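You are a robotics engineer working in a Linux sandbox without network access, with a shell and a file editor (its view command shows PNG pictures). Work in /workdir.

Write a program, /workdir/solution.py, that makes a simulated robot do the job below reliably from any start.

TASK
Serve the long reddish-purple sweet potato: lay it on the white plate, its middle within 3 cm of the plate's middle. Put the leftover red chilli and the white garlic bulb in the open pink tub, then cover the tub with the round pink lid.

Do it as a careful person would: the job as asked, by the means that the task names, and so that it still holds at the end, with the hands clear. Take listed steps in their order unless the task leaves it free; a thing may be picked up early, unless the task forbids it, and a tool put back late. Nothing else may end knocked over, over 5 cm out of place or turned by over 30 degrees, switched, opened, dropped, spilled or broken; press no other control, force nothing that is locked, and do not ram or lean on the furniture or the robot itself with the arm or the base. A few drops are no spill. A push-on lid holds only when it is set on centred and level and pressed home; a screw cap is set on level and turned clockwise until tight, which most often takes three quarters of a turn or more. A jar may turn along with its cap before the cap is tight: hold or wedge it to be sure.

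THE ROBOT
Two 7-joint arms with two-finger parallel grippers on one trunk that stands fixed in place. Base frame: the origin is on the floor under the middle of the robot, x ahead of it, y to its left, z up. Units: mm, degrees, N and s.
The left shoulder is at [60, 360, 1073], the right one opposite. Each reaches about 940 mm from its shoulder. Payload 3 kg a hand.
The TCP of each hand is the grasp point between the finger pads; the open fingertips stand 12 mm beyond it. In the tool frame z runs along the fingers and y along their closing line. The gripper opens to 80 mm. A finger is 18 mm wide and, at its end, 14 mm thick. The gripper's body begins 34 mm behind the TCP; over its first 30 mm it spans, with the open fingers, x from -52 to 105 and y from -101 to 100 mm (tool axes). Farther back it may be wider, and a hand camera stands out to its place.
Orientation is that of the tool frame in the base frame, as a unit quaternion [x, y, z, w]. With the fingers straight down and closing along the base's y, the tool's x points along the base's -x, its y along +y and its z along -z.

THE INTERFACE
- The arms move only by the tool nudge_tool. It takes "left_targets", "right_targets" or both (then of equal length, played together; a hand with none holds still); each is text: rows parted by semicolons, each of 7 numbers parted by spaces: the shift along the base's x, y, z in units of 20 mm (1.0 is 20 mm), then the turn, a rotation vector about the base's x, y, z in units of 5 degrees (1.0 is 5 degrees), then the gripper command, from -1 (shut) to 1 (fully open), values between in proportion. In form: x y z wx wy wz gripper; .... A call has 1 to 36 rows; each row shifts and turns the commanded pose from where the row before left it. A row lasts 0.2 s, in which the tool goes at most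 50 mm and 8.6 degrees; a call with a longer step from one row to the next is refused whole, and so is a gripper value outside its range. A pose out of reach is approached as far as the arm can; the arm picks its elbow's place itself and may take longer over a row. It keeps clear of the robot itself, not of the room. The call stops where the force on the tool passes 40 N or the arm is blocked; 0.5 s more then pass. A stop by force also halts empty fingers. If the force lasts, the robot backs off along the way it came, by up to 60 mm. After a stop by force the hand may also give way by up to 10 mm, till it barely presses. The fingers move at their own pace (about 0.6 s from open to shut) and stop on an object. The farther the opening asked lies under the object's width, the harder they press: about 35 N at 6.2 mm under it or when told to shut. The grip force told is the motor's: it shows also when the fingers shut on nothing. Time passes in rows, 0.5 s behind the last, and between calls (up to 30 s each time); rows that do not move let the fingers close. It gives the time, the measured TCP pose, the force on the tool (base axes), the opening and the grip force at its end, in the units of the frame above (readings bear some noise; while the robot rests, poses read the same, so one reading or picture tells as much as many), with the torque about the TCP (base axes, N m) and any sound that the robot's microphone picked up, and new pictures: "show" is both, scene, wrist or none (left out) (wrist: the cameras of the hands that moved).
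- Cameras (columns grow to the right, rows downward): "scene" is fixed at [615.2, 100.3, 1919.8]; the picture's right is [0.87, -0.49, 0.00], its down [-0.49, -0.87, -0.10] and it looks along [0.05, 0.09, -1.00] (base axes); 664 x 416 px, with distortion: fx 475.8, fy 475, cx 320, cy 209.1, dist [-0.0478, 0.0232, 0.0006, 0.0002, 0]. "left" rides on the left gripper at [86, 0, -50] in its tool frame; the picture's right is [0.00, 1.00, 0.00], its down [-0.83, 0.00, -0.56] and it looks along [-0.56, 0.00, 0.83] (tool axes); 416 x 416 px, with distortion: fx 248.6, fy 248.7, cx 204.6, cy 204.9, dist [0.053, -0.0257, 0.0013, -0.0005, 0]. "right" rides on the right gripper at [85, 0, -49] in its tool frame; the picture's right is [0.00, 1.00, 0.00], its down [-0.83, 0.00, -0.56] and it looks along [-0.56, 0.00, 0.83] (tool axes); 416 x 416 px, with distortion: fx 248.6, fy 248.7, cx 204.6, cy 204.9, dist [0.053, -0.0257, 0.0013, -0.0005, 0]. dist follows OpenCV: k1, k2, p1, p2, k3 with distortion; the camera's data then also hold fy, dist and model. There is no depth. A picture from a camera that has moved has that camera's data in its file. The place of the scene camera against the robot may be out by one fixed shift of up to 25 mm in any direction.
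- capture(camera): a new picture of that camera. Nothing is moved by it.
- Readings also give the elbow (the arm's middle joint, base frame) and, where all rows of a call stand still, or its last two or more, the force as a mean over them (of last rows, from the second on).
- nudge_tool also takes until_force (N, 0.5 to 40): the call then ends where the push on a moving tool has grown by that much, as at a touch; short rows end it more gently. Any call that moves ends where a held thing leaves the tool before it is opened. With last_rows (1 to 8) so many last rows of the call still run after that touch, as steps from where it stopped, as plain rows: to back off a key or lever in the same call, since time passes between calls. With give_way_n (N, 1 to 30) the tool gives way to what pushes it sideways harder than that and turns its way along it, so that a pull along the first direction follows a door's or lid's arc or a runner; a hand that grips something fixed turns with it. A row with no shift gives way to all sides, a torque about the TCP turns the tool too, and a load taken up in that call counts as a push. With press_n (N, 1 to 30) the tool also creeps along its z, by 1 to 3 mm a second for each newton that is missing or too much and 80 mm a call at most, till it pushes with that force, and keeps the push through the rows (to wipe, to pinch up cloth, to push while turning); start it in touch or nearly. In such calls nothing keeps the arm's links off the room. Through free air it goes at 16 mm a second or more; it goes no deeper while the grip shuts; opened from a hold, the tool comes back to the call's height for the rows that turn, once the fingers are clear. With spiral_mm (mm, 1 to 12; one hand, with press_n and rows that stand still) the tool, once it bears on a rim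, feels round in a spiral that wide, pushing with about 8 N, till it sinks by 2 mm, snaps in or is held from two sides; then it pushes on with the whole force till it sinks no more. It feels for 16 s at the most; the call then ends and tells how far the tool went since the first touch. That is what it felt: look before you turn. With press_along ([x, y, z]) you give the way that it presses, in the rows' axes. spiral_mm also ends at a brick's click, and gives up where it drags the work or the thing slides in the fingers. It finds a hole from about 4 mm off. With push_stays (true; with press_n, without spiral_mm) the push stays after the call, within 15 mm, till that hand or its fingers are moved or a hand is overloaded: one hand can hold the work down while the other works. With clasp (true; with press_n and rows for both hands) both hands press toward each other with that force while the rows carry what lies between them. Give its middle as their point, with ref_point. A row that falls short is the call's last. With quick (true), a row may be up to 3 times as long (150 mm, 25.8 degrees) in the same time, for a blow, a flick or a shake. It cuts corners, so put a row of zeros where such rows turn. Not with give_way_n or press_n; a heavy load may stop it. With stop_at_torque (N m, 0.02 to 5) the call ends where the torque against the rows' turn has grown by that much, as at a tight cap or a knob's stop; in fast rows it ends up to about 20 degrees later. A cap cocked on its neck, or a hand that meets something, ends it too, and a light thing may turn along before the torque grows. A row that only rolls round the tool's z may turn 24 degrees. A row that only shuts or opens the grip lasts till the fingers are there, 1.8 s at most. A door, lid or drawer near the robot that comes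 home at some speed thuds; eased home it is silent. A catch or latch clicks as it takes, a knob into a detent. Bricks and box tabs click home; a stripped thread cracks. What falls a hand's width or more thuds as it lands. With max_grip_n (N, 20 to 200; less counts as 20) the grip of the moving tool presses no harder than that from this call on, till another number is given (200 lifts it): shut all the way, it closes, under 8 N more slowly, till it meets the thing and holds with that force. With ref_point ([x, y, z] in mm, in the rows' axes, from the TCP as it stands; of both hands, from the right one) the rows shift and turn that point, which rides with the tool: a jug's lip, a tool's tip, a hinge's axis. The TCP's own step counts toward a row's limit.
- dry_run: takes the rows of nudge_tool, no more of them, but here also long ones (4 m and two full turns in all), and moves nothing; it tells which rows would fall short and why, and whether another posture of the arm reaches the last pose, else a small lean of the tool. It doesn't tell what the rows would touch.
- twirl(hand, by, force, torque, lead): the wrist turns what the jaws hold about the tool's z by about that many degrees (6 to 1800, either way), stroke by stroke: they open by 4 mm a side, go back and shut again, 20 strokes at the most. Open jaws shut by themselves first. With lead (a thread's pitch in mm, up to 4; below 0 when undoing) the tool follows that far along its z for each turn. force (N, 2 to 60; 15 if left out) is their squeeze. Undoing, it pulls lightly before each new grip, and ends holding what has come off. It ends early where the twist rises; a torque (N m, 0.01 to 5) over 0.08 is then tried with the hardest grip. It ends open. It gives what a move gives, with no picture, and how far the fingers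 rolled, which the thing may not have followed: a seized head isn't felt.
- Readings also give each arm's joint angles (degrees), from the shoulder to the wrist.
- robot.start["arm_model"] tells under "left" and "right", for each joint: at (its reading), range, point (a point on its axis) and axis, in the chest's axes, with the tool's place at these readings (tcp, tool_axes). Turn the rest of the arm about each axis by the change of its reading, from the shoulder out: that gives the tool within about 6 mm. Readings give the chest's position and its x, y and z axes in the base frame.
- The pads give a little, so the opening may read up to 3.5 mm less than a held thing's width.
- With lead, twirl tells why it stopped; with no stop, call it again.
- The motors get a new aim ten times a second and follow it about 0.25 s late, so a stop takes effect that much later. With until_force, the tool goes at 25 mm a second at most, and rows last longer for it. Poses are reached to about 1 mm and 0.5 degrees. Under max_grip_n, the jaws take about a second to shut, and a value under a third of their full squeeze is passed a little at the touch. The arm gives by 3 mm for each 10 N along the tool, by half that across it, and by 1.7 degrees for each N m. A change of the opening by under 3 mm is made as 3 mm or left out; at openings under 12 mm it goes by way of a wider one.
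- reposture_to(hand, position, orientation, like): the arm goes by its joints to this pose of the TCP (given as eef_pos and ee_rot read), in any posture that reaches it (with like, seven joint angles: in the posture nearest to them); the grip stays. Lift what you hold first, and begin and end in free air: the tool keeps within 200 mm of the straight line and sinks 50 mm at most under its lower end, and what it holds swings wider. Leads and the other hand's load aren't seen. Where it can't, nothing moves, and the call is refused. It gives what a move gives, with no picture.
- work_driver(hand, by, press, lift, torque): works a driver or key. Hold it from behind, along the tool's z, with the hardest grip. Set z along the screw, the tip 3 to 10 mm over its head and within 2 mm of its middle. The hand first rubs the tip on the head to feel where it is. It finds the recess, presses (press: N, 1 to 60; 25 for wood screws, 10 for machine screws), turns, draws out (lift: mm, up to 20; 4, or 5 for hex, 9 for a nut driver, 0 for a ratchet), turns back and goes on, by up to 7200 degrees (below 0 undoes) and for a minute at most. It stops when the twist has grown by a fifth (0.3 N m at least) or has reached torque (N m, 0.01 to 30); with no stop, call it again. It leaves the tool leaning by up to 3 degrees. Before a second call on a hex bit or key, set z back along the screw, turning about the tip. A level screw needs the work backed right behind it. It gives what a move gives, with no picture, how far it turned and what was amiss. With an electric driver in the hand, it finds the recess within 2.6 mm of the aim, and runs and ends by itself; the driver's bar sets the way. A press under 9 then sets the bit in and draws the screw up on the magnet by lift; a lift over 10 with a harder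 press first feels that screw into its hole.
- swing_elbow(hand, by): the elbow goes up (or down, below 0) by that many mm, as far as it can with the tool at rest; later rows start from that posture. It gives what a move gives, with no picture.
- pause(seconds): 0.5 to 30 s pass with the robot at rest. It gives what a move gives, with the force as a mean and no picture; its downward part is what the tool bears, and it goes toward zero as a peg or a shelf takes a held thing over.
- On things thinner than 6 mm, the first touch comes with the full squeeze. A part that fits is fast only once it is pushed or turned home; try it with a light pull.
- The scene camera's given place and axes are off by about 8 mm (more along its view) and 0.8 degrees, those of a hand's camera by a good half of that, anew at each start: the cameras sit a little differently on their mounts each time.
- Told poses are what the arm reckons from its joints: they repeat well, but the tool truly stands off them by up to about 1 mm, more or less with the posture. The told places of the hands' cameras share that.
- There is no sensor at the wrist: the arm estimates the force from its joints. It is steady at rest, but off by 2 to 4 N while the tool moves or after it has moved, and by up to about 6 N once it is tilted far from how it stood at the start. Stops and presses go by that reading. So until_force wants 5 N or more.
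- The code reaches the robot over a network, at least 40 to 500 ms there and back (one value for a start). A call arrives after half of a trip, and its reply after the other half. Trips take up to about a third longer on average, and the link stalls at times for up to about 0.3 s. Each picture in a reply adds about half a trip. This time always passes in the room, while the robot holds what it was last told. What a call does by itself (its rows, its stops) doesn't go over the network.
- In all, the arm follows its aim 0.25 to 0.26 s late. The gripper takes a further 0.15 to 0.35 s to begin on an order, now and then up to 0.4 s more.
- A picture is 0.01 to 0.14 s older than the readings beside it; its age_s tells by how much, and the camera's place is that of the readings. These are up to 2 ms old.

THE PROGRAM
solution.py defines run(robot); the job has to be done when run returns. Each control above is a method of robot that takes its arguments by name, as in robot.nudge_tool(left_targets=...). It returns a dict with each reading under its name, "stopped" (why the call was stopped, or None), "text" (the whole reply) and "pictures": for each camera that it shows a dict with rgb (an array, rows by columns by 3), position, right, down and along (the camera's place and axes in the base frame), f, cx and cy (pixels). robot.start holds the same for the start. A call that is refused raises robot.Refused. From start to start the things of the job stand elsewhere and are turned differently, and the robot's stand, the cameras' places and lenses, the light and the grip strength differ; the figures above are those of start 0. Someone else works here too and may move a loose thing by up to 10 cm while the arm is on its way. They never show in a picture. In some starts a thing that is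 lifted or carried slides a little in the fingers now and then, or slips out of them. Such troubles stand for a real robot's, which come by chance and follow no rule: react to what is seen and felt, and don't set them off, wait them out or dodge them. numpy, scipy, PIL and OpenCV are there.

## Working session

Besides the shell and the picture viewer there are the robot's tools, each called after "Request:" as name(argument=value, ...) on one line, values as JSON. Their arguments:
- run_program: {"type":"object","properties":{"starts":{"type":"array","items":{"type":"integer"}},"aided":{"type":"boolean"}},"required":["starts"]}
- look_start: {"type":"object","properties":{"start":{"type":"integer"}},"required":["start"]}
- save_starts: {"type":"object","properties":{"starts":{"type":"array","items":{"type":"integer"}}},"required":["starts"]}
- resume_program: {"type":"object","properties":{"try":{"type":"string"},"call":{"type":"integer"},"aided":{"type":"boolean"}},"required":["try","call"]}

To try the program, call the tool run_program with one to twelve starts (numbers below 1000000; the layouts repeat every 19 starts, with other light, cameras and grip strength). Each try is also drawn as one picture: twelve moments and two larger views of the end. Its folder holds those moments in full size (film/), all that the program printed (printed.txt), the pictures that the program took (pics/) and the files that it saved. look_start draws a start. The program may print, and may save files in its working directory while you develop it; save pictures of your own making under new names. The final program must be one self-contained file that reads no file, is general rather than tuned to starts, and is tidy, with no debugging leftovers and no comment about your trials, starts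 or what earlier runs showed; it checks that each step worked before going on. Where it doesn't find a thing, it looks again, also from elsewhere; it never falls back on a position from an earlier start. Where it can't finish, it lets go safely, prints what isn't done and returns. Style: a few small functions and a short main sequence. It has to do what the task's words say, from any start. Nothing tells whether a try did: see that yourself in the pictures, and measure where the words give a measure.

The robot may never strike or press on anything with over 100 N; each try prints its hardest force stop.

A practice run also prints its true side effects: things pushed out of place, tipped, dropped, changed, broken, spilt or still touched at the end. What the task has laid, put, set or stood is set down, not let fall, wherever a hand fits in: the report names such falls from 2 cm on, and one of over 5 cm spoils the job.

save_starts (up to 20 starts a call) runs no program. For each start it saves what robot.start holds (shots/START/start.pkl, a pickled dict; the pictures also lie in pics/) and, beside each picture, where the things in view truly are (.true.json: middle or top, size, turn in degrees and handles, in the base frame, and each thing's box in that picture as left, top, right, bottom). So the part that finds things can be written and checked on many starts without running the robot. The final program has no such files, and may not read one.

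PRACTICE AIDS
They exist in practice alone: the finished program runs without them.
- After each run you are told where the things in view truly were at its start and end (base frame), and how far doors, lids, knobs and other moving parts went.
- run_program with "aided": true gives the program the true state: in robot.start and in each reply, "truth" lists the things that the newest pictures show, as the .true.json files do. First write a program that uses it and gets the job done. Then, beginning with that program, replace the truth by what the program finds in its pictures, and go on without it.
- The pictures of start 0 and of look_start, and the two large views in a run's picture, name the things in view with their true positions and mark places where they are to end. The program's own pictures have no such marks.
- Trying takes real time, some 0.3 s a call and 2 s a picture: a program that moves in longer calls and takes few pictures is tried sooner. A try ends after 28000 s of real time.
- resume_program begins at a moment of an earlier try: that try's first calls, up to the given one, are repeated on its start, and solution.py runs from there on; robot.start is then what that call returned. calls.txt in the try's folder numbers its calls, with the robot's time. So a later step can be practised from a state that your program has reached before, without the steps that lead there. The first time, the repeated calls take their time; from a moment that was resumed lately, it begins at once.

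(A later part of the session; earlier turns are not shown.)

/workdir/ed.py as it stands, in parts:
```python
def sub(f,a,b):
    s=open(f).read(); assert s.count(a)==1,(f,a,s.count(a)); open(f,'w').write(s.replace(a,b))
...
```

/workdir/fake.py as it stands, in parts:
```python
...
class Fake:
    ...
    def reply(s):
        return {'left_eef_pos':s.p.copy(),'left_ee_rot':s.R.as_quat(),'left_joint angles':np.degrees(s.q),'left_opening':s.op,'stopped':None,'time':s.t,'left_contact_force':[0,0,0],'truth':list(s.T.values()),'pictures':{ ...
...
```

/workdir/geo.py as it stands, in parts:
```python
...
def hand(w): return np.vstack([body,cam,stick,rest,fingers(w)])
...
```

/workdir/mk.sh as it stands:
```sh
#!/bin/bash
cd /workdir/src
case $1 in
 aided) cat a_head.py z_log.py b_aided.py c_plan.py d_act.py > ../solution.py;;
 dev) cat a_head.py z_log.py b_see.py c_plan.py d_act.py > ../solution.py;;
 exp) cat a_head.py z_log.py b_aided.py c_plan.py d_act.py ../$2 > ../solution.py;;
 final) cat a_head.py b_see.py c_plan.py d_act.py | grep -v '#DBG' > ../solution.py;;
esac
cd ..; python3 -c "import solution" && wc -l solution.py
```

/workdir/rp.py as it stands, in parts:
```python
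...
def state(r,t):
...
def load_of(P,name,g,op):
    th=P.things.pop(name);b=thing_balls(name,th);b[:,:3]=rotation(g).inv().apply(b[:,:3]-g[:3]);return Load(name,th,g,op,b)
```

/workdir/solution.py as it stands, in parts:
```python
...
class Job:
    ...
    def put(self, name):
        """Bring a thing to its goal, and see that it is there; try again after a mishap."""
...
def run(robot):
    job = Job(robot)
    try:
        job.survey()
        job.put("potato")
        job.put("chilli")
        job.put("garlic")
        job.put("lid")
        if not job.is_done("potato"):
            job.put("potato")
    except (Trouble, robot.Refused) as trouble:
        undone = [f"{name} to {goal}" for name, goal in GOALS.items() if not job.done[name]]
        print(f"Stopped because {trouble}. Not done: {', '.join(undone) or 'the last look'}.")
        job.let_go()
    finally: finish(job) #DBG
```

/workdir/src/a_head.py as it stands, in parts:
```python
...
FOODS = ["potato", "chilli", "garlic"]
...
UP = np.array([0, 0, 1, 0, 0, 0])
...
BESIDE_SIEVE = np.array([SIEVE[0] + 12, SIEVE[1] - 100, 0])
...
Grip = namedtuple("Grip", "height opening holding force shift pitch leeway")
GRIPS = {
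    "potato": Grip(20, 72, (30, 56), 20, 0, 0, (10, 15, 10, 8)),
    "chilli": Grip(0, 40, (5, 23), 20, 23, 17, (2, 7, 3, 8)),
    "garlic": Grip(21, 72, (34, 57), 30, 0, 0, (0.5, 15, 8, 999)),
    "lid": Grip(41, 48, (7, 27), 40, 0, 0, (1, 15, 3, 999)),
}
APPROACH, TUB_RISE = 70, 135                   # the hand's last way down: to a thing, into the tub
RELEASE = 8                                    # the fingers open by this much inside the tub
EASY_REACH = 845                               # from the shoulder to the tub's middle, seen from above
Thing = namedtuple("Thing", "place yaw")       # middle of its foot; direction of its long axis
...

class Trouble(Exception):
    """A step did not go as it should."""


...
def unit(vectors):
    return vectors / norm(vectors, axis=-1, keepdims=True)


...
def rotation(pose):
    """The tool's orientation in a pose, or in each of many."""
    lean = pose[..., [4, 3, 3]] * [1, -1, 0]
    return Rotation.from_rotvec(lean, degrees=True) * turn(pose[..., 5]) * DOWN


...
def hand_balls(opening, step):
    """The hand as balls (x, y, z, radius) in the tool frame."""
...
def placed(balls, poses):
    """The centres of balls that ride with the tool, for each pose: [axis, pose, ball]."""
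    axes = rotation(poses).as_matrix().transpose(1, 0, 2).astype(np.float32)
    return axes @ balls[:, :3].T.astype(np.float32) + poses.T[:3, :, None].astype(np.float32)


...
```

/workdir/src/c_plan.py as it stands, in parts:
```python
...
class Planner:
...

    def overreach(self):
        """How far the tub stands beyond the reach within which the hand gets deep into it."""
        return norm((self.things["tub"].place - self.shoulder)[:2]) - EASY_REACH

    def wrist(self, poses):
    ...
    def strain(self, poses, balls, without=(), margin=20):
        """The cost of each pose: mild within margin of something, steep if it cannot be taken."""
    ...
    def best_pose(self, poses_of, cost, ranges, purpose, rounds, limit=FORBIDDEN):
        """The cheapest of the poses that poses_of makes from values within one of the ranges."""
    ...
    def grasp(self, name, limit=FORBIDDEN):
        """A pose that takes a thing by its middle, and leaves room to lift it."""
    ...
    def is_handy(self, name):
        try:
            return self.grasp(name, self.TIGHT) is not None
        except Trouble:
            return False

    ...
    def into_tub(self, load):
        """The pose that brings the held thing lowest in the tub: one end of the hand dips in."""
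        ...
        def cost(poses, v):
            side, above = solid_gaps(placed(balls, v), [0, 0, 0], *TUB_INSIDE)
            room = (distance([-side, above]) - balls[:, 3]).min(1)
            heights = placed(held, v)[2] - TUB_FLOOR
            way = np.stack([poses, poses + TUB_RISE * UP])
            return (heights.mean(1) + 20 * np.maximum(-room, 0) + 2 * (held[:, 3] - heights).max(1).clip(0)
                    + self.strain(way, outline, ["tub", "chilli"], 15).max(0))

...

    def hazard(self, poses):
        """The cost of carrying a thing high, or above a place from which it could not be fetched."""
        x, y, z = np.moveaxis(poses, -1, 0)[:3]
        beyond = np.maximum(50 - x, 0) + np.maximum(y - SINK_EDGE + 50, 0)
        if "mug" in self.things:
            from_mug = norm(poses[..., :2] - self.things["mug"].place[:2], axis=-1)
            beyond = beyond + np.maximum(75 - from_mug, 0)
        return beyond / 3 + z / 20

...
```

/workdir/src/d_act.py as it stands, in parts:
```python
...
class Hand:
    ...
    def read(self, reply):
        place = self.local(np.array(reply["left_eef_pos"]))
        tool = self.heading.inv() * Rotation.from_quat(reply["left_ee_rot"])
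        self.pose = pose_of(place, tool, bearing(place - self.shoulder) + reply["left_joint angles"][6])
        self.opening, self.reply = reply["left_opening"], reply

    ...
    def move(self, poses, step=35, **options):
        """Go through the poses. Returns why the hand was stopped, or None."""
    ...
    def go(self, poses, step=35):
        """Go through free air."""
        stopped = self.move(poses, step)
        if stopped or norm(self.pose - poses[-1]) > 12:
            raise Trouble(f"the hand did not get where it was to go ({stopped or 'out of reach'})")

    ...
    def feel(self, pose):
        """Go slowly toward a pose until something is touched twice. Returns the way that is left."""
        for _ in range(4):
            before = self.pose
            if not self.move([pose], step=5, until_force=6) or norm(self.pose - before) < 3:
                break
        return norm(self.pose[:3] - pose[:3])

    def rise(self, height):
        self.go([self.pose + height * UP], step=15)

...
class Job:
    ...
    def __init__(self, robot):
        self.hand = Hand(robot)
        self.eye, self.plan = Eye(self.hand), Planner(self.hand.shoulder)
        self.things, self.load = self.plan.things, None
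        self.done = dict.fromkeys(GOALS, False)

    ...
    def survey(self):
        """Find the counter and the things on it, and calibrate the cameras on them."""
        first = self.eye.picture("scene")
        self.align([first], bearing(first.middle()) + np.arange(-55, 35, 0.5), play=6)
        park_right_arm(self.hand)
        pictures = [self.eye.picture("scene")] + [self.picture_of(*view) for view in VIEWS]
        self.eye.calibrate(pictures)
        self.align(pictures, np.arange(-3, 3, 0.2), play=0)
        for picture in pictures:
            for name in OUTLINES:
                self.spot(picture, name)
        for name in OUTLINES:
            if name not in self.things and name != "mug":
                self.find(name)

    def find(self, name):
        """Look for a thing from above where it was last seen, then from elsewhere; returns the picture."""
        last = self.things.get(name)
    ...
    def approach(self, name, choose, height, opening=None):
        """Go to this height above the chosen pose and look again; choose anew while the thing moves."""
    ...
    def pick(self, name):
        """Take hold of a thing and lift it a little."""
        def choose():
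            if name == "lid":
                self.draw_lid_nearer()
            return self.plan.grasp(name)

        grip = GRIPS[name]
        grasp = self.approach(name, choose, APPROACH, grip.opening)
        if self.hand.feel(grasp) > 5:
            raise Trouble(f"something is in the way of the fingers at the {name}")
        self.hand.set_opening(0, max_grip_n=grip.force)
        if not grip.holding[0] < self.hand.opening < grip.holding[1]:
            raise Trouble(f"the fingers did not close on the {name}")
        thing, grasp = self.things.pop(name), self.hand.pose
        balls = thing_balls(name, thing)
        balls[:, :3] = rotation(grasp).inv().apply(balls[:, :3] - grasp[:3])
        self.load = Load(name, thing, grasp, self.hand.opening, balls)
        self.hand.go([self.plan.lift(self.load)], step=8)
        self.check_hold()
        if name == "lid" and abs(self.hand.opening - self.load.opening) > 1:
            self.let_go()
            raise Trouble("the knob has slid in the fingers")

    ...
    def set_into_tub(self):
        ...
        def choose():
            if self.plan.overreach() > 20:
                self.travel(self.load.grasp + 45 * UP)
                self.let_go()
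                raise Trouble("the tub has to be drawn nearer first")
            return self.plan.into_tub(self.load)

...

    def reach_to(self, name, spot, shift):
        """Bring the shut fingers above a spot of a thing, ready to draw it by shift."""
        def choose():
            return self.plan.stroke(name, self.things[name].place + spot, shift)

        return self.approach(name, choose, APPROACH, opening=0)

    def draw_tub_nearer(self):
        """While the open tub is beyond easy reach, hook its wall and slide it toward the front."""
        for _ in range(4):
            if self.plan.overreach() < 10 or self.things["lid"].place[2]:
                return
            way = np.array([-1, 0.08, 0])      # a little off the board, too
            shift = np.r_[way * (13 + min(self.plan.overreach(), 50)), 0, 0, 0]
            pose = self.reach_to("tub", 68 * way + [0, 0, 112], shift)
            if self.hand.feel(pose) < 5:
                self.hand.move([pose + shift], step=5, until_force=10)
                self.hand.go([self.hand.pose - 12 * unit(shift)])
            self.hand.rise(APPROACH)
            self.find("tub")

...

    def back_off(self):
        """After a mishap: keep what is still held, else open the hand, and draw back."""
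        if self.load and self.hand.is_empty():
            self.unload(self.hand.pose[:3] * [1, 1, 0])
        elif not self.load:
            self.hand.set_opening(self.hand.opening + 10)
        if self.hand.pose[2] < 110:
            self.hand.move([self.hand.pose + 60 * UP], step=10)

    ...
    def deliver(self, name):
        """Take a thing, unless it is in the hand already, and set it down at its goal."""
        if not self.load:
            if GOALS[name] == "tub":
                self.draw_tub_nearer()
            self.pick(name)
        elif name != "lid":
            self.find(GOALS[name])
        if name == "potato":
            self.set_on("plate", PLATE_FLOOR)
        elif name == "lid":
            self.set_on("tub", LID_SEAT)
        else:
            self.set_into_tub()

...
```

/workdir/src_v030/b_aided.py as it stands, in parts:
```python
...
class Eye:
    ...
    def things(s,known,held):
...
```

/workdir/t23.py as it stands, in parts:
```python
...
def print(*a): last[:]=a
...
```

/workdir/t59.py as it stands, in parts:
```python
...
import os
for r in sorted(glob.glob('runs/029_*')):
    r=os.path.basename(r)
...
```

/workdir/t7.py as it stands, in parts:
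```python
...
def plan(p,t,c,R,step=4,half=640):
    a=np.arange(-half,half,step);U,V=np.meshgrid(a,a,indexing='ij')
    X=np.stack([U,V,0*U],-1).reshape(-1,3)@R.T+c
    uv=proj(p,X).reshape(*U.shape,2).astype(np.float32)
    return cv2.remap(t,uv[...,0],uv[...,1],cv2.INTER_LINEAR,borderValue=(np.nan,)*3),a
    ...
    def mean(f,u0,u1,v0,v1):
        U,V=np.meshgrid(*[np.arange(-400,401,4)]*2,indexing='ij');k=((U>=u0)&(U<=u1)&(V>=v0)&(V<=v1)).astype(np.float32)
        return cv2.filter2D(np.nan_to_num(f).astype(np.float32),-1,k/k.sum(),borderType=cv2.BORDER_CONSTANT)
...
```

```bash
cd /workdir && cp -r src src_v032 && cat ed.py && cat > e71.py <<'E'
exec(open('ed.py').read())
sub(C,'''    def overreach(self):
        """How far the tub stands beyond the reach within which the hand gets deep into it."""
        return norm((self.things["tub"].place - self.shoulder)[:2]) - EASY_REACH
''','''    def berth(self):
        """The tub's place, or a little toward the front if the hand cannot get deep into it there."""
        place = self.things["tub"].place
        beyond = norm((place - self.shoulder)[:2]) - EASY_REACH
        return place + np.array([-1, 0.08, 0]) * np.clip(beyond, 0, 26)
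''')
sub(D,'''        self.things, self.load = self.plan.things, None
''','''        self.things, self.load, self.berth = self.plan.things, None, None
''')
sub(D,'''                self.find(name)

    def find(self''','''                self.find(name)
        self.berth = self.plan.berth()

    def find(self''')
sub(D,'''            if self.plan.overreach() > 20:
''','''            if norm(self.berth - self.things["tub"].place) > 25:
''')
sub(D,'"the tub has to be drawn nearer first"','"the tub has to be brought back first"')
sub(D,'''    def draw_tub_nearer(self):
        """While the open tub is beyond easy reach, hook its wall and slide it toward the front."""
        for _ in range(4):
            if self.plan.overreach() < 10 or self.things["lid"].place[2]:
                return
            way = np.array([-1, 0.08, 0])      # a little off the board, too
            shift = np.r_[way * (13 + min(self.plan.overreach(), 50)), 0, 0, 0]
            pose = self.reach_to("tub", 68 * way + [0, 0, 112], shift)
            if self.hand.feel(pose) < 5:
''','''    def settle_tub(self):
        """While the open tub stands off its berth, hook its wall and slide it there."""
        for _ in range(5):
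            way = self.berth - self.things["tub"].place
            if norm(way) < 15 or self.things["lid"].place[2]:
                return
            shift = np.r_[unit(way) * (20 + min(norm(way), 50)), 0, 0, 0]
            before = self.things["tub"].place
            pose = self.reach_to("tub", 68 * unit(way) + [0, 0, 112], shift)
            if norm(self.things["tub"].place - before) > 8:
                continue
            if self.hand.feel(pose) < 5:
''')
sub(D,'self.draw_tub_nearer()','self.settle_tub()')
sub(D,'''        balls[:, :3] = rotation(grasp).inv().apply(balls[:, :3] - grasp[:3])
''','''        balls[:, :3] = rotation(grasp).inv().apply(balls[:, :3] - grasp[:3])
        if name in FOODS:
            balls[:, 1] = 0                    # the fingers have turned it square to them
''')
E
python3 e71.py && ./mk.sh dev; cat t64.py | head -40
```

```text
def sub(f,a,b):
    s=open(f).read(); assert s.count(a)==1,(f,a,s.count(a)); open(f,'w').write(s.replace(a,b))
A,B,C,D='src/a_head.py','src/b_see.py','src/c_plan.py','src/d_act.py'
1069 solution.py
exec(open('rp.py').read())
for r in ('028_start57','028_start62','028_start61','029_start69'):
    P,_=state(r,60);o=[]
    for xy in ((337,159),(370,160),(400,150),(425,160),(437,145),(430,170)):
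        P.things['tub']=Thing(np.array([*xy,0.]),0);way=np.array([-1,.08,0]);e=P.overreach()
        if e<10: o.append(f'{e:.0f}');continue
        try: o.append(f"{e:.0f} {P.stroke('tub',P.things['tub'].place+68*way+[0,0,112],np.r_[way*(13+min(e,50)),0,0,0])[3:].round()}")
        except Trouble as t: o.append('X')
        try: o[-1]+=f" view {slant(P.view(P.things['tub'].place,340)[None])[0]:.0f}"
        except Trouble as t: o[-1]+=' noview'
    print(r,re.sub(' +',' ',' | '.join(o)))
```

```bash
cd /workdir && cat > e72.py <<'E'
exec(open('ed.py').read())
s=open(D).read()
a=s.index('    def reach_to(');b=s.index('    def back_off(')
s=s[:a]+'''    def reach_to(self, name, goal):
        """Bring the shut fingers above a thing; returns their pose on it and the stroke toward the goal."""
        radius, height, slack, longest = STROKES[name]

        def stroke():
            way = goal - self.things[name].place
            return np.r_[unit(way) * (slack + min(norm(way), longest)), 0, 0, 0]

        def choose():
            spot = self.things[name].place + radius * unit(stroke()[:3]) + [0, 0, height]
            return self.plan.stroke(name, spot, stroke())

        return self.approach(name, choose, APPROACH, opening=0), stroke()

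    def settle_tub(self):
        """While the open tub stands off its berth, hook its wall and slide it there."""
        for _ in range(5):
            if norm(self.berth - self.things["tub"].place) < 15 or self.things["lid"].place[2]:
                return
            pose, stroke = self.reach_to("tub", self.berth)
            if self.hand.feel(pose) < 5:
                self.hand.move([pose + stroke], step=5, until_force=10)
                self.hand.go([self.hand.pose - 12 * unit(stroke)])
            self.hand.rise(APPROACH)
            self.find("tub")

    def draw_lid_nearer(self):
        """While the knob is hard to get at, slide the lid out from under the sieve by the fingertips."""
        for _ in range(4):
            way = BESIDE_SIEVE - self.things["lid"].place
            if norm(way) < 25 or way[2] or self.plan.is_handy("lid"):
                return
            pose, stroke = self.reach_to("lid", BESIDE_SIEVE)
            self.hand.feel(pose - 12 * UP)
            self.hand.move([self.hand.pose + stroke], step=5, press_n=10, press_along=[0, 0, -1])
            self.hand.rise(APPROACH)
            self.find("lid")

'''+s[b:]
open(D,'w').write(s)
sub(A,'''APPROACH, TUB_RISE =''','''# How to slide a thing with shut fingers: their radius and height on it, the slack, the longest way.
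STROKES = {"tub": (68, 112, 20, 50), "lid": (97, 29, 0, 35)}
APPROACH, TUB_RISE =''')
E
python3 e72.py && ./mk.sh dev; cat rp.py; ls runs | tail -60 | tr '\n' ' '; nproc
```

```text
1073 solution.py
exec(open('/workdir/vt.py').read())
def replay(r):
    "pictures of an unaided run, in its final frame"
    R=pickle.load(open(f'/workdir/runs/{r}/record2.pkl','rb'));fs=[f for f in sorted(glob.glob(f'/workdir/runs/{r}/pics/*.png')) if '/000_' not in f];greys={};out=[];k=0
    for cam,pos,op,pose in R['pics']:
        while not(fs[k].endswith(cam+'.png') and np.abs(np.array(json.load(open(fs[k][:-4]+'.json'))['position'])-pos).max()<0.06): k+=1
        s=loadpic(fs[k]);P=Picture(s,greys.setdefault(cam,steel_tone(s)));P.file=fs[k];k+=1
        P.reframe(turn(R['heading']),R['corner']);P.correct(R['errors'][cam]);P.cam,P.pose,P.opening=cam,pose,op
        if cam=='left':
            gap=max(op/2-4,0);(l,t),(rr,_)=P.pixels(pose[:3]+rotation(pose).apply([[13,-gap,12],[13,gap,12]])).astype(int)
            if len(out)>4: P.tones[t:,:l]=P.tones[t:,rr:]=np.nan
            else: P.tones[296:,:110]=P.tones[296:,300:]=np.nan
        out.append(P)
    return out
import re
exec(open('/workdir/src/c_plan.py').read())
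def state(r,t):
    "planner with the things as known at time t; and the logged poses"
    i=int(r.split('start')[1]);s=start(i%19);R2=pickle.load(open(f'runs/{r}/record2.pkl','rb'))
    P=Planner(turn(R2['heading']).inv().apply(np.add(s["chest position"], s["arm_model"]["left"]["point"][0])-R2['corner']));poses=[]
    now=0
    for l in open(f'runs/{r}/log.txt'):
        m=re.match(r'([\d.]+) (\w+) \[([^\]]*)\].* q \[([^\]]*)\] op ([\d.]+)',l)
        if m: now=float(m[1]);poses.append((now,np.array(m[3].split(),float),float(m[5]),np.array(m[4].split(),float)))
        m=re.match(r'   (\w+) \[([^\]]*)\] (\S+)',l)
        if m and now<=t: P.things[m[1]]=Thing(np.array(m[2].split(),float),float(m[3]))
    return P,poses
def load_of(P,name,g,op):
    th=P.things.pop(name);b=thing_balls(name,th);b[:,:3]=rotation(g).inv().apply(b[:,:3]-g[:3]);return Load(name,th,g,op,b)
025_start44 025_start45 025_start47 025_start49 025_start51 025_start52 025_start53 025_start54 025_start55 026_start39 026_start42 026_start46 027_start39 027_start42 027_start46 028_start56 028_start57 028_start58 028_start59 028_start60 028_start61 028_start62 028_start63 028_start64 028_start65 029_start66 029_start67 029_start68 029_start69 029_start70 029_start71 029_start72 029_start73 029_start74 029_start75 029_start76 029_start77 030_start57 030_start70 030_start75 030_start78 030_start79 030_start83 031_start100 031_start101 031_start102 031_start103 031_start104 031_start105 031_start106 031_start107 031_start108 031_start109 031_start110 031_start111 032_start102 032_start103 032_start104 032_start57 032_start79 2
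```

```bash
cd /workdir && cat > t73.py <<'E'
exec(open('rp.py').read())
exec(open('src/a_head.py').read().split('"""',2)[2].split('class Trouble')[0])
runs=sorted(glob.glob('runs/028_*')+glob.glob('runs/029_*'),key=lambda r:int(r.split('start')[1])%19)
seen=set()
for r in runs:
    r=r[5:];i=int(r.split('start')[1])%19
    if i in seen: continue
    seen.add(i)
    P,_=state(r,55);home=P.things['tub'].place.copy();berth=P.berth();o=[]
    over=norm((home-P.shoulder)[:2])-EASY_REACH
    if over>5:
      for d in ((90,-10),(60,-15),(30,-20),(-37,33),(-60,50),(-75,45),(-20,20),(0,-25),(-45,-10)):
        P.things['tub']=Thing(home+[*d,0],0);way=berth-P.things['tub'].place
        st=np.r_[unit(way)*(20+min(norm(way),50)),0,0,0]
        try: o.append(f"{d}:"+str(P.stroke('tub',P.things['tub'].place+68*unit(way)+[0,0,112],st)[3:].round().astype(int).tolist()))
        except Trouble as t: o.append(f'{d}:X')
    print(i,'over %.0f'%over,home.round(),P.things['plate'].place.round(),' '.join(o).replace(', ',','),flush=True)
E
time python3 t73.py
```

```text
0 over 32 [340. 157.   0.] [110. 166.   0.] (90,-10):[35,-6,-189] (60,-15):[23,-9,-181] (30,-20):[16,-6,-181] (-37,33):X (-60,50):X (-75,45):X (-20,20):X (0,-25):[11,-4,-180] (-45,-10):X
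1 over 32 [341. 159.   0.] [119. 185.   0.] (90,-10):[35,-6,-189] (60,-15):[24,-9,-180] (30,-20):[16,-6,-181] (-37,33):X (-60,50):X (-75,45):X (-20,20):X (0,-25):[11,-4,-180] (-45,-10):X
2 over 31 [341. 157.   0.] [119. 183.   0.] (90,-10):[35,-5,-189] (60,-15):[23,-9,-180] (30,-20):[16,-6,-181] (-37,33):X (-60,50):X (-75,45):X (-20,20):X (0,-25):[11,-4,-180] (-45,-10):X
3 over 31 [338. 161.   0.] [ 97. 176.   0.] (90,-10):[35,-5,-188] (60,-15):[23,-9,-181] (30,-20):[15,-6,-180] (-37,33):X (-60,50):X (-75,45):X (-20,20):X (0,-25):[11,-4,-180] (-45,-10):X
4 over -60 [339. 158.   0.] [119. 184.   0.] 
5 over -16 [338. 158.   0.] [118. 184.   0.] 
6 over -93 [337. 159.   0.] [116. 186.   0.] 
7 over 32 [340. 160.   0.] [120. 186.   0.] (90,-10):[35,-5,-189] (60,-15):[23,-9,-181] (30,-20):[16,-6,-181] (-37,33):X (-60,50):X (-75,45):X (-20,20):X (0,-25):[11,-4,-180] (-45,-10):X
8 over -287 [340. 158.   0.] [120. 185.   0.] 
9 over 31 [339. 158.   0.] [119. 186.   0.] (90,-10):[35,-5,-188] (60,-15):[23,-9,-181] (30,-20):[15,-6,-181] (-37,33):X (-60,50):X (-75,45):X (-20,20):X (0,-25):[10,-4,-180] (-45,-10):X
10 over -62 [339. 158.   0.] [119. 183.   0.] 
11 over -94 [340. 158.   0.] [120. 184.   0.] 
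12 over -238 [341. 159.   0.] [120. 185.   0.] 
13 over -16 [338. 159.   0.] [118. 185.   0.] 
14 over -96 [341. 157.   0.] [120. 183.   0.] 
15 over -240 [340. 158.   0.] [119. 184.   0.] 
16 over -61 [340. 158.   0.] [118. 184.   0.] 
17 over -15 [340. 158.   0.] [120. 184.   0.] 
18 over 32 [340. 159.   0.] [120. 184.   0.] (90,-10):[35,-5,-189] (60,-15):[23,-9,-181] (30,-20):[16,-6,-181] (-37,33):X (-60,50):X (-75,45):X (-20,20):X (0,-25):[11,-4,-180] (-45,-10):X
real	0m33.278s
user	0m29.736s
sys	0m2.067s
```

```bash
cd /workdir && cat > e74.py <<'E'
exec(open('ed.py').read())
sub(A,'''# How to slide a thing with shut fingers: their radius and height on it, the slack, the longest way.
STROKES = {"tub": (68, 112, 20, 50), "lid": (97, 29, 0, 35)}
''','''# How to slide a thing with shut fingers: where they may stand ahead of its middle and how high,
# their way until they touch, and the longest way with it.
Stroke = namedtuple("Stroke", "leads height slack longest")
STROKES = {"tub": Stroke([68, -140], 112, 20, 50), "lid": Stroke([97], 29, 0, 35)}

''')
s=open(C).read()
a=s.index('    def stroke(');b=s.index('    def hazard(')
s=s[:a]+'''    def stroke(self, name, goal):
        """The shift of the hand that slides a thing toward a goal."""
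        way = goal - self.things[name].place
        return np.r_[unit(way) * (STROKES[name].slack + min(norm(way), STROKES[name].longest)), 0, 0, 0]

    def touch(self, name, shift):
        """A pose that sets the shut fingers at a thing, with room to draw or push it by shift."""
        spot, hand = self.things[name].place + [0, 0, STROKES[name].height], hand_balls(0, 18)
        ahead, body = self.ahead(spot), hand[hand[:, 2] < -30]

        def poses_of(v):
            return np.c_[spot + np.outer(v[:, 0], unit(shift[:3])), v[:, 1:]]

        def cost(poses, v):
            way = np.stack([poses + APPROACH * UP, poses, poses + shift / 2, poses + shift])
            off = (v[:, 1:] - [0, 0, ahead - 160]) / 20
            return (off ** 2).sum(1) + self.strain(way, hand, [name]).max(0) + self.strain(poses, body, margin=6)

        ranges = [[(lead, lead + 1), (-20, 50), (-40, 40), (spin, spin + 110)]
                  for lead in STROKES[name].leads for spin in ahead + [-200, -10]]
        return self.best_pose(poses_of, cost, ranges, f"slide the {name}", 30)

'''+s[b:]
s=s.replace('''            return (off ** 2).sum(1) + self.strain(way, hand, [name]).max(0) + self.strain(poses, body, margin=6)
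''','''            return ((off ** 2).sum(1) + self.strain(way, hand, [name]).max(0)
                    + self.strain(poses, body, margin=6))
''')
open(C,'w').write(s)
s=open(D).read()
a=s.index('    def reach_to(');b=s.index('    def settle_tub(')
s=s[:a]+'''    def reach_to(self, name, goal):
        """Bring the shut fingers above a thing; returns their pose at it and the stroke toward the goal."""
        def choose():
            return self.plan.touch(name, self.plan.stroke(name, goal))

        return self.approach(name, choose, APPROACH, opening=0), self.plan.stroke(name, goal)

'''+s[b:]
open(D,'w').write(s)
sub(D,'"""While the open tub stands off its berth, hook its wall and slide it there."""','"""While the open tub stands off its berth, slide it there by its wall."""')
E
python3 e74.py && ./mk.sh dev; cat > t73.py <<'E'
exec(open('rp.py').read())
exec(open('src/a_head.py').read().split('"""',2)[2].split('class Trouble')[0])
for r in ('028_start57','028_start61','028_start62','028_start63','028_start65','029_start69'):
    i=int(r.split('start')[1])%19
    P,_=state(r,55);home=P.things['tub'].place.copy();berth=P.berth();o=[]
    for d in ((0,1),(90,-10),(60,-15),(30,-20),(-37,33),(-60,50),(-75,45),(-20,20),(0,-25),(-45,-10)):
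        P.things['tub']=Thing(home+[*d,0],0);st=P.stroke('tub',berth)
        try:
            p=P.touch('tub',st);o.append(f"{d}:{'in' if norm((p[:3]-P.things['tub'].place)[:2])<100 else 'OUT'}"+str(p[3:].round().astype(int).tolist()))
        except Trouble as t: o.append(f'{d}:X')
    print(i,' '.join(o).replace(', ',','),flush=True)
E
time python3 t73.py
```

```text
1076 solution.py
0 (0,1):in[7,-3,-180] (90,-10):in[35,-5,-187] (60,-15):in[23,-9,-180] (30,-20):in[16,-6,-181] (-37,33):OUT[16,-7,-195] (-60,50):OUT[0,0,-177] (-75,45):OUT[-9,-8,-170] (-20,20):OUT[25,1,-176] (0,-25):in[11,-4,-182] (-45,-10):OUT[18,-40,-177]
4 (0,1):OUT[19,0,-183] (90,-10):in[24,0,-181] (60,-15):in[17,0,-182] (30,-20):in[12,0,-183] (-37,33):OUT[0,-9,-183] (-60,50):OUT[-7,-17,-197] (-75,45):OUT[0,0,-182] (-20,20):OUT[0,0,-182] (0,-25):in[19,0,-185] (-45,-10):OUT[2,-19,-185]
5 (0,1):OUT[19,0,-182] (90,-10):in[24,0,-180] (60,-15):in[17,0,-181] (30,-20):in[12,0,-182] (-37,33):OUT[0,-9,-180] (-60,50):OUT[-6,-18,-197] (-75,45):OUT[0,0,-181] (-20,20):OUT[0,0,-181] (0,-25):in[19,0,-183] (-45,-10):OUT[2,-19,-184]
6 (0,1):OUT[19,0,-176] (90,-10):in[24,0,-175] (60,-15):in[17,0,-176] (30,-20):in[11,0,-177] (-37,33):OUT[0,-9,-176] (-60,50):OUT[-18,-16,-143] (-75,45):OUT[0,0,-174] (-20,20):OUT[0,0,-175] (0,-25):in[19,0,-178] (-45,-10):OUT[4,-18,-181]
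8 (0,1):OUT[19,0,-177] (90,-10):in[25,0,-175] (60,-15):in[18,0,-176] (30,-20):in[12,0,-178] (-37,33):OUT[0,-9,-176] (-60,50):OUT[-18,-16,-141] (-75,45):OUT[0,0,-174] (-20,20):OUT[0,0,-175] (0,-25):in[19,0,-179] (-45,-10):OUT[4,-18,-183]
12 (0,1):OUT[19,0,-175] (90,-10):in[25,0,-174] (60,-15):in[18,0,-175] (30,-20):in[12,0,-176] (-37,33):OUT[1,-9,-176] (-60,50):OUT[-18,-16,-140] (-75,45):OUT[0,0,-173] (-20,20):OUT[0,0,-174] (0,-25):in[19,0,-177] (-45,-10):OUT[6,-18,-183]
real	1m30.740s
user	1m12.326s
sys	0m14.661s
```

Request:
run_program(starts=[79,103,104])

```text
start 79: the program ran to its end; ended at 283 s after 129 calls; force stops 0; side effects: chilli was let fall 3 cm into its place; picture: runs/033_start79/film.png
truly, at the start (base frame, mm): sweet potato middle [642.0, 401.0, 880.0], turned 1.0 degrees; plate middle [639.0, 69.0, 871.0], turned 96.0 degrees; chilli middle [609.0, 280.0, 867.0], turned 104.0 degrees; washing tub middle [880.0, 55.0, 923.0], turned -90.0 degrees; garlic middle [824.0, 403.0, 882.0], turned 1.0 degrees; tub lid middle [960.0, 265.0, 882.0], turned -90.0 degrees
truly, at the end (base frame, mm): sweet potato middle [638.0, 69.0, 884.0], turned 4.0 degrees; plate middle [639.0, 69.0, 871.0], turned 96.0 degrees; washing tub middle [856.0, 55.0, 923.0], turned -89.0 degrees; tub lid middle [857.0, 54.0, 1008.0], turned -102.0 degrees; mug middle [750.0, 263.0, 910.0], turned 60.0 degrees; chopping board middle [925.0, -91.0, 1090.0], turned -180.0 degrees
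truly, parts that move: right sink door turns from 0 (shut) to 95 (open) degrees: 0 at the start, 0 to 0 on the way, 0 at the end; corner cupboard door turns from 0 (shut) to 95 (open) degrees: 0 at the start, 0 to 0 on the way, 0 at the end
REL chilli z 66 short 1.2 low 10 mean 36
REL garlic z 61 short 1.0 low 36 mean 36

start 103: the program ran to its end; ended at 280 s after 136 calls; force stops 0; side effects: garlic was let fall 2 cm into its place; picture: runs/033_start103/film.png
truly, at the start (base frame, mm): sweet potato middle [178.0, 743.0, 880.0], turned 46.0 degrees; plate middle [375.0, 488.0, 871.0], turned -45.0 degrees; chilli middle [190.0, 626.0, 867.0], turned -27.0 degrees; washing tub middle [548.0, 626.0, 923.0], turned -45.0 degrees; garlic middle [263.0, 833.0, 882.0], turned 46.0 degrees; tub lid middle [456.0, 831.0, 882.0], turned -45.0 degrees; fridge freezer door middle [796.0, -7.0, 1265.0], turned to 0.0 degrees (shut 0.0, open 112.0); mug middle [309.0, 681.0, 910.0], turned 105.0 degrees; chopping board middle [683.0, 554.0, 1090.0], turned -135.0 degrees
truly, at the end (base frame, mm): sweet potato middle [377.0, 491.0, 884.0], turned 1.0 degrees; plate middle [375.0, 488.0, 871.0], turned -45.0 degrees; washing tub middle [547.0, 630.0, 923.0], turned -45.0 degrees; tub lid middle [548.0, 632.0, 1008.0], turned -81.0 degrees; mug middle [309.0, 681.0, 910.0], turned 105.0 degrees; chopping board middle [683.0, 554.0, 1090.0], turned -135.0 degrees; sieve middle [355.0, 885.0, 1182.0], turned -45.0 degrees
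truly, parts that move: fridge freezer door turns from 0 (shut) to 112 (open) degrees: 0 at the start, 0 to 0 on the way, 0 at the end; right sink door turns from 0 (shut) to 95 (open) degrees: 0 at the start, 0 to 0 on the way, 0 at the end; corner cupboard door turns from 0 (shut) to 95 (open) degrees: 0 at the start, 0 to 0 on the way, 0 at the end
REL chilli z 62 short -0.7 low 6 mean 31
unconfirmed tub
REL garlic z 56 short 1.3 low 31 mean 31

start 104: the program ran to its end; ended at 250 s after 123 calls; force stops 0; side effects: chilli was let fall 3 cm into its place; garlic was let fall 3 cm into its place; picture: runs/033_start104/film.png
truly, at the start (base frame, mm): sweet potato middle [667.0, 403.0, 880.0], turned 1.0 degrees; plate middle [660.0, 80.0, 871.0], turned -90.0 degrees; chilli middle [583.0, 314.0, 867.0], turned 127.0 degrees; washing tub middle [880.0, 55.0, 923.0], turned -90.0 degrees; garlic middle [780.0, 384.0, 882.0], turned -163.0 degrees; tub lid middle [960.0, 265.0, 882.0], turned -90.0 degrees; sieve middle [926.0, 375.0, 1182.0], turned -90.0 degrees; mug middle [750.0, 263.0, 910.0], turned 60.0 degrees
truly, at the end (base frame, mm): sweet potato middle [660.0, 80.0, 884.0], turned 15.0 degrees; plate middle [660.0, 80.0, 871.0], turned -90.0 degrees; washing tub middle [857.0, 52.0, 923.0], turned -90.0 degrees; tub lid middle [858.0, 50.0, 1008.0], turned -90.0 degrees; mug middle [750.0, 263.0, 910.0], turned 60.0 degrees; chopping board middle [925.0, -91.0, 1090.0], turned -180.0 degrees; sieve middle [926.0, 375.0, 1182.0], turned -90.0 degrees
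truly, parts that move: right sink door turns from 0 (shut) to 95 (open) degrees: 0 at the start, 0 to 0 on the way, 0 at the end; corner cupboard door turns from 0 (shut) to 95 (open) degrees: 0 at the start, 0 to 0 on the way, 0 at the end
REL chilli z 63 short -0.7 low 7 mean 33
REL garlic z 62 short 0.4 low 37 mean 37
```

```bash
cd /workdir && grep -E "^   (tub|lid|chilli).*moved [1-9][0-9]\." runs/033_*/log.txt; python3 - <<'E'
s=open('solution.py').read()
s=s.replace('''        job.put("potato")
        job.put("chilli")
''','''        job.put("potato")
        real,home=job.berth,job.things["tub"].place
        for off in ((-42,36,0),(55,-8,0)):
            for job.berth in (home+off,real):
                try: job.settle_tub()
                except Trouble as t: print("EXP trouble",t)
                print("EXP",job.berth-home,job.things["tub"].place-home,job.hand.reply["time"])
        job.put("chilli")
''')
open('solution.py','w').write(s)
E
```

```text
runs/033_start103/log.txt:   chilli [370.2 199.8   0. ] 123 moved 51.9
runs/033_start104/log.txt:   tub [314.9 159.    0. ] 0 moved 25.9
runs/033_start104/log.txt:   chilli [355.9 187.8   0. ] 113 moved 50.1
runs/033_start79/log.txt:   tub [314.8 161.2   0. ] 0 moved 26.4
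runs/033_start79/log.txt:   chilli [362.5 155.1   0. ] 71 moved 48.0
```

Request:
run_program(starts=[79,63])

```text
start 79: the program ran to its end; ended at 408 s after 193 calls; force stops 0; side effects: chilli was let fall 4 cm into its place; picture: runs/034_start79/film.png
truly, at the start (base frame, mm): sweet potato middle [642.0, 401.0, 880.0], turned 1.0 degrees; plate middle [639.0, 69.0, 871.0], turned 96.0 degrees; chilli middle [609.0, 280.0, 867.0], turned 104.0 degrees; washing tub middle [880.0, 55.0, 923.0], turned -90.0 degrees; garlic middle [824.0, 403.0, 882.0], turned 1.0 degrees; tub lid middle [960.0, 265.0, 882.0], turned -90.0 degrees
truly, at the end (base frame, mm): sweet potato middle [639.0, 70.0, 884.0], turned 1.0 degrees; plate middle [639.0, 69.0, 871.0], turned 96.0 degrees; washing tub middle [855.0, 46.0, 923.0], turned -88.0 degrees; tub lid middle [855.0, 45.0, 1008.0], turned -104.0 degrees; mug middle [750.0, 263.0, 910.0], turned 60.0 degrees; chopping board middle [925.0, -91.0, 1090.0], turned -180.0 degrees
truly, parts that move: right sink door turns from 0 (shut) to 95 (open) degrees: 0 at the start, 0 to 0 on the way, 0 at the end; corner cupboard door turns from 0 (shut) to 95 (open) degrees: 0 at the start, 0 to 0 on the way, 0 at the end
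EXP [-42.  36.   0.] [-39.5  43.3   0. ] 108.8
EXP [-26.    2.1   0. ] [-22.7   1.3   0. ] 133.6
EXP [55. -8.  0.] [49.  -8.5  0. ] 185.2
EXP [-26.    2.1   0. ] [-26.7  -8.1   0. ] 233.9
REL chilli z 69 short -0.1 low 11 mean 38
REL garlic z 61 short 0.7 low 36 mean 36

start 63: the program ran to its end; ended at 381 s after 183 calls; force stops 0; side effects: chilli was let fall 2 cm into its place; picture: runs/034_start63/film.png
truly, at the start (base frame, mm): sweet potato middle [552.0, 497.0, 880.0], turned 1.0 degrees; plate middle [560.0, 180.0, 871.0], turned -90.0 degrees; chilli middle [482.0, 438.0, 867.0], turned -177.0 degrees; washing tub middle [780.0, 155.0, 923.0], turned -90.0 degrees; garlic middle [693.0, 477.0, 882.0], turned -177.0 degrees; tub lid middle [860.0, 365.0, 882.0], turned -90.0 degrees; sieve middle [826.0, 475.0, 1182.0], turned -90.0 degrees; mug middle [650.0, 363.0, 910.0], turned 60.0 degrees
truly, at the end (base frame, mm): sweet potato middle [561.0, 179.0, 884.0], turned 16.0 degrees; plate middle [560.0, 180.0, 871.0], turned -90.0 degrees; washing tub middle [787.0, 155.0, 923.0], turned -88.0 degrees; tub lid middle [787.0, 153.0, 1008.0], turned -114.0 degrees; mug middle [650.0, 363.0, 910.0], turned 60.0 degrees; fridge freezer door middle [508.0, -468.0, 1265.0], turned to 0.0 degrees (shut 0.0, open 112.0); chopping board middle [825.0, 9.0, 1090.0], turned 180.0 degrees; sieve middle [826.0, 475.0, 1182.0], turned -90.0 degrees
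truly, parts that move: fridge freezer door turns from 0 (shut) to 112 (open) degrees: 0 at the start, 0 to 0 on the way, 0 at the end; right sink door turns from 0 (shut) to 95 (open) degrees: 0 at the start, 0 to 0 on the way, 0 at the end; corner cupboard door turns from 0 (shut) to 95 (open) degrees: 0 at the start, 0 to 0 on the way, 0 at the end
EXP [-42.  36.   0.] [-38.1  42.4   0. ] 105.5
EXP [0. 0. 0.] [11.   3.2  0. ] 130.6
EXP [55. -8.  0.] [54.1  0.1  0. ] 155.5
EXP [0. 0. 0.] [ 2.5 -1.3  0. ] 180.5
REL chilli z 63 short 0.9 low 11 mean 34
unconfirmed tub
REL garlic z 56 short 1.2 low 30 mean 30
```

```bash
cd /workdir && ./mk.sh dev && grep -n "heights" src_v030/c_plan.py; cat > t75.py <<'E'
exec(open('rp.py').read())
exec(open('src/a_head.py').read().split('"""',2)[2].split('class Trouble')[0])
base=open('src/c_plan.py').read()
for r in ('033_start79','033_start104','032_start57','032_start102','034_start63','033_start103'):
    o=[]
    for term in ('(held[:, 3] - heights).max(1)','(load.balls[:, 3] - heights).max(1)','(-heights).max(1)'):
        exec(base.replace('(held[:, 3] - heights).max(1)',term))
        P,poses=state(r,0)
        k=[i for i,p in enumerate(poses) if 9<p[2]<20 and p[1][2]<25 and poses[i-1][2]>30][-1] if r!='x' else 0
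        k=[i for i,p in enumerate(poses) if 9<p[2]<20 and p[1][2]<25 and p[1][0]<300 and poses[i-1][2]>30][0]
        P,_=state(r,poses[k][0]);L=load_of(P,'chilli',poses[k][1],poses[k][2]);L.balls[:,1]=0
        p=P.into_tub(L);w=placed(L.balls,p[None])[:,0].T-P.things['tub'].place;t=w[w[:,2].argmin()]
        o.append(f"{p[2:].round().astype(int).tolist()} low {t[2]-11.5:.0f} mean {w[:,2].mean()-11.5:.0f} wall {78+24.5*t[2]/126-norm(t[:2]):.0f}")
    print(r,' | '.join(o),flush=True)
E
time python3 t75.py
```

```text
1076 solution.py
158:            heights = placed(load.balls, v)[2] - load.balls[:, 3] - TUB_FLOOR
160:            return (heights.mean(1) + 20 * np.maximum(-room, 0) + np.maximum(-heights.min(1), 0)
033_start79 [65, 29, -24, 94] low 9 mean 35 wall 24 | [63, 36, 1, -227] low 9 mean 34 wall 23 | [63, 36, 1, -227] low 9 mean 34 wall 23
033_start104 [64, 37, 0, -227] low 8 mean 34 wall 24 | [64, 37, 0, -227] low 8 mean 34 wall 24 | [64, 37, 0, -227] low 8 mean 34 wall 24
032_start57 [64, 37, 0, -228] low 9 mean 34 wall 23 | [64, 37, 0, -228] low 9 mean 34 wall 23 | [64, 37, 0, -228] low 9 mean 34 wall 23
032_start102 [68, 31, -16, -160] low 12 mean 38 wall 23 | [69, 24, -26, -181] low 12 mean 38 wall 23 | [69, 24, -25, -180] low 12 mean 38 wall 23
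034_start63 [62, 30, -16, 100] low 9 mean 33 wall 23 | [62, 30, -16, 100] low 9 mean 33 wall 23 | [62, 30, -16, 100] low 9 mean 33 wall 23
033_start103 [63, 29, 6, -224] low 7 mean 32 wall 23 | [63, 28, 12, -212] low 6 mean 32 wall 23 | [63, 28, 12, -212] low 6 mean 32 wall 23
real	0m32.437s
user	0m29.061s
sys	0m3.536s
```

```bash
cd /workdir && cat > t76.py <<'E'
exec(open('rp.py').read())
exec(open('src/a_head.py').read().split('"""',2)[2].split('class Trouble')[0])
for r in ('033_start79','033_start104','032_start57','032_start102','034_start63','033_start103'):
    o=[]
    for pitch,lee in ((17,7),(24,4),(28,3)):
        GRIPS['chilli']=GRIPS['chilli']._replace(pitch=pitch,leeway=(2,lee,3,8))
        P,poses=state(r,0)
        k=[i for i,p in enumerate(poses) if 9<p[2]<20 and p[1][2]<25 and p[1][0]<300 and poses[i-1][2]>30][0]
        P,_=state(r,poses[k][0]);g=P.grasp('chilli');L=load_of(P,'chilli',g,13);L.balls[:,1]=0
        cam=placed(np.array([[89,0,-63,22.]]),g[None])[2,0,0]-22
        p=P.into_tub(L);w=placed(L.balls,p[None])[:,0].T-P.things['tub'].place;t=w[w[:,2].argmin()]
        o.append(f"p {-np.degrees(np.arcsin(rotation(g).as_matrix()[2,0])):.0f} cam {cam:.0f} z {p[2]:.0f} low {t[2]-11.5:.0f} mean {w[:,2].mean()-11.5:.0f} wall {78+24.5*t[2]/126-norm(t[:2]):.0f}")
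    print(r,' | '.join(o),flush=True)
E
time python3 t76.py
```

```text
033_start79 p 14 cam 32 z 65 low 9 mean 35 wall 24 | p 23 cam 17 z 67 low 7 mean 36 wall 23 | p 27 cam 9 z 70 low 7 mean 37 wall 22
033_start104 p 15 cam 31 z 64 low 8 mean 34 wall 24 | p 23 cam 17 z 68 low 7 mean 37 wall 24 | p 27 cam 9 z 70 low 7 mean 38 wall 22
032_start57 p 14 cam 32 z 64 low 9 mean 34 wall 24 | p 23 cam 17 z 68 low 7 mean 36 wall 23 | p 27 cam 9 z 70 low 7 mean 38 wall 22
032_start102 p 21 cam 21 z 69 low 12 mean 38 wall 23 | p 25 cam 13 z 70 low 6 mean 38 wall 26 | p 28 cam 7 z 70 low 8 mean 38 wall 23
034_start63 p 15 cam 30 z 62 low 9 mean 33 wall 23 | p 23 cam 16 z 64 low 7 mean 33 wall 23 | p 26 cam 11 z 67 low 7 mean 35 wall 24
033_start103 p 22 cam 20 z 63 low 7 mean 32 wall 23 | p 24 cam 15 z 63 low 7 mean 33 wall 23 | p 27 cam 9 z 65 low 7 mean 34 wall 23
real	0m47.023s
user	0m43.334s
sys	0m3.871s
```

```bash
cd /workdir && sed -i "s/^for r in ('033/exec(open('src\/c_plan.py').read().replace('2 * (held[:, 3] - heights).max(1)','(-heights).max(1)'))\nfor r in ('033/" t76.py && python3 t76.py
```

```text
033_start79 p 14 cam 32 z 63 low 9 mean 34 wall 23 | p 23 cam 17 z 65 low 4 mean 34 wall 24 | p 27 cam 9 z 66 low 2 mean 34 wall 24
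033_start104 p 15 cam 31 z 64 low 8 mean 34 wall 24 | p 23 cam 17 z 66 low 4 mean 34 wall 24 | p 27 cam 9 z 67 low 2 mean 34 wall 24
032_start57 p 14 cam 32 z 64 low 9 mean 34 wall 24 | p 23 cam 17 z 66 low 4 mean 34 wall 24 | p 27 cam 9 z 67 low 2 mean 34 wall 24
032_start102 p 21 cam 21 z 69 low 12 mean 38 wall 23 | p 25 cam 13 z 70 low 6 mean 38 wall 26 | p 28 cam 7 z 67 low 4 mean 34 wall 25
034_start63 p 15 cam 30 z 62 low 9 mean 33 wall 24 | p 23 cam 16 z 63 low 5 mean 32 wall 23 | p 26 cam 11 z 63 low 3 mean 31 wall 23
033_start103 p 22 cam 20 z 63 low 6 mean 32 wall 23 | p 24 cam 15 z 63 low 5 mean 32 wall 23 | p 27 cam 9 z 63 low 3 mean 31 wall 23
```

```bash
cd /workdir && cat > e77.py <<'E'
exec(open('ed.py').read())
sub(C,'2 * (held[:, 3] - heights).max(1).clip(0)','np.maximum(-heights.min(1), 0)')
sub(A,'"chilli": Grip(0, 40, (5, 23), 20, 23, 17, (2, 7, 3, 8))','"chilli": Grip(0, 40, (5, 23), 20, 23, 24, (2, 5, 3, 8))')
E
python3 e77.py && ./mk.sh dev
```

```text
1076 solution.py
```

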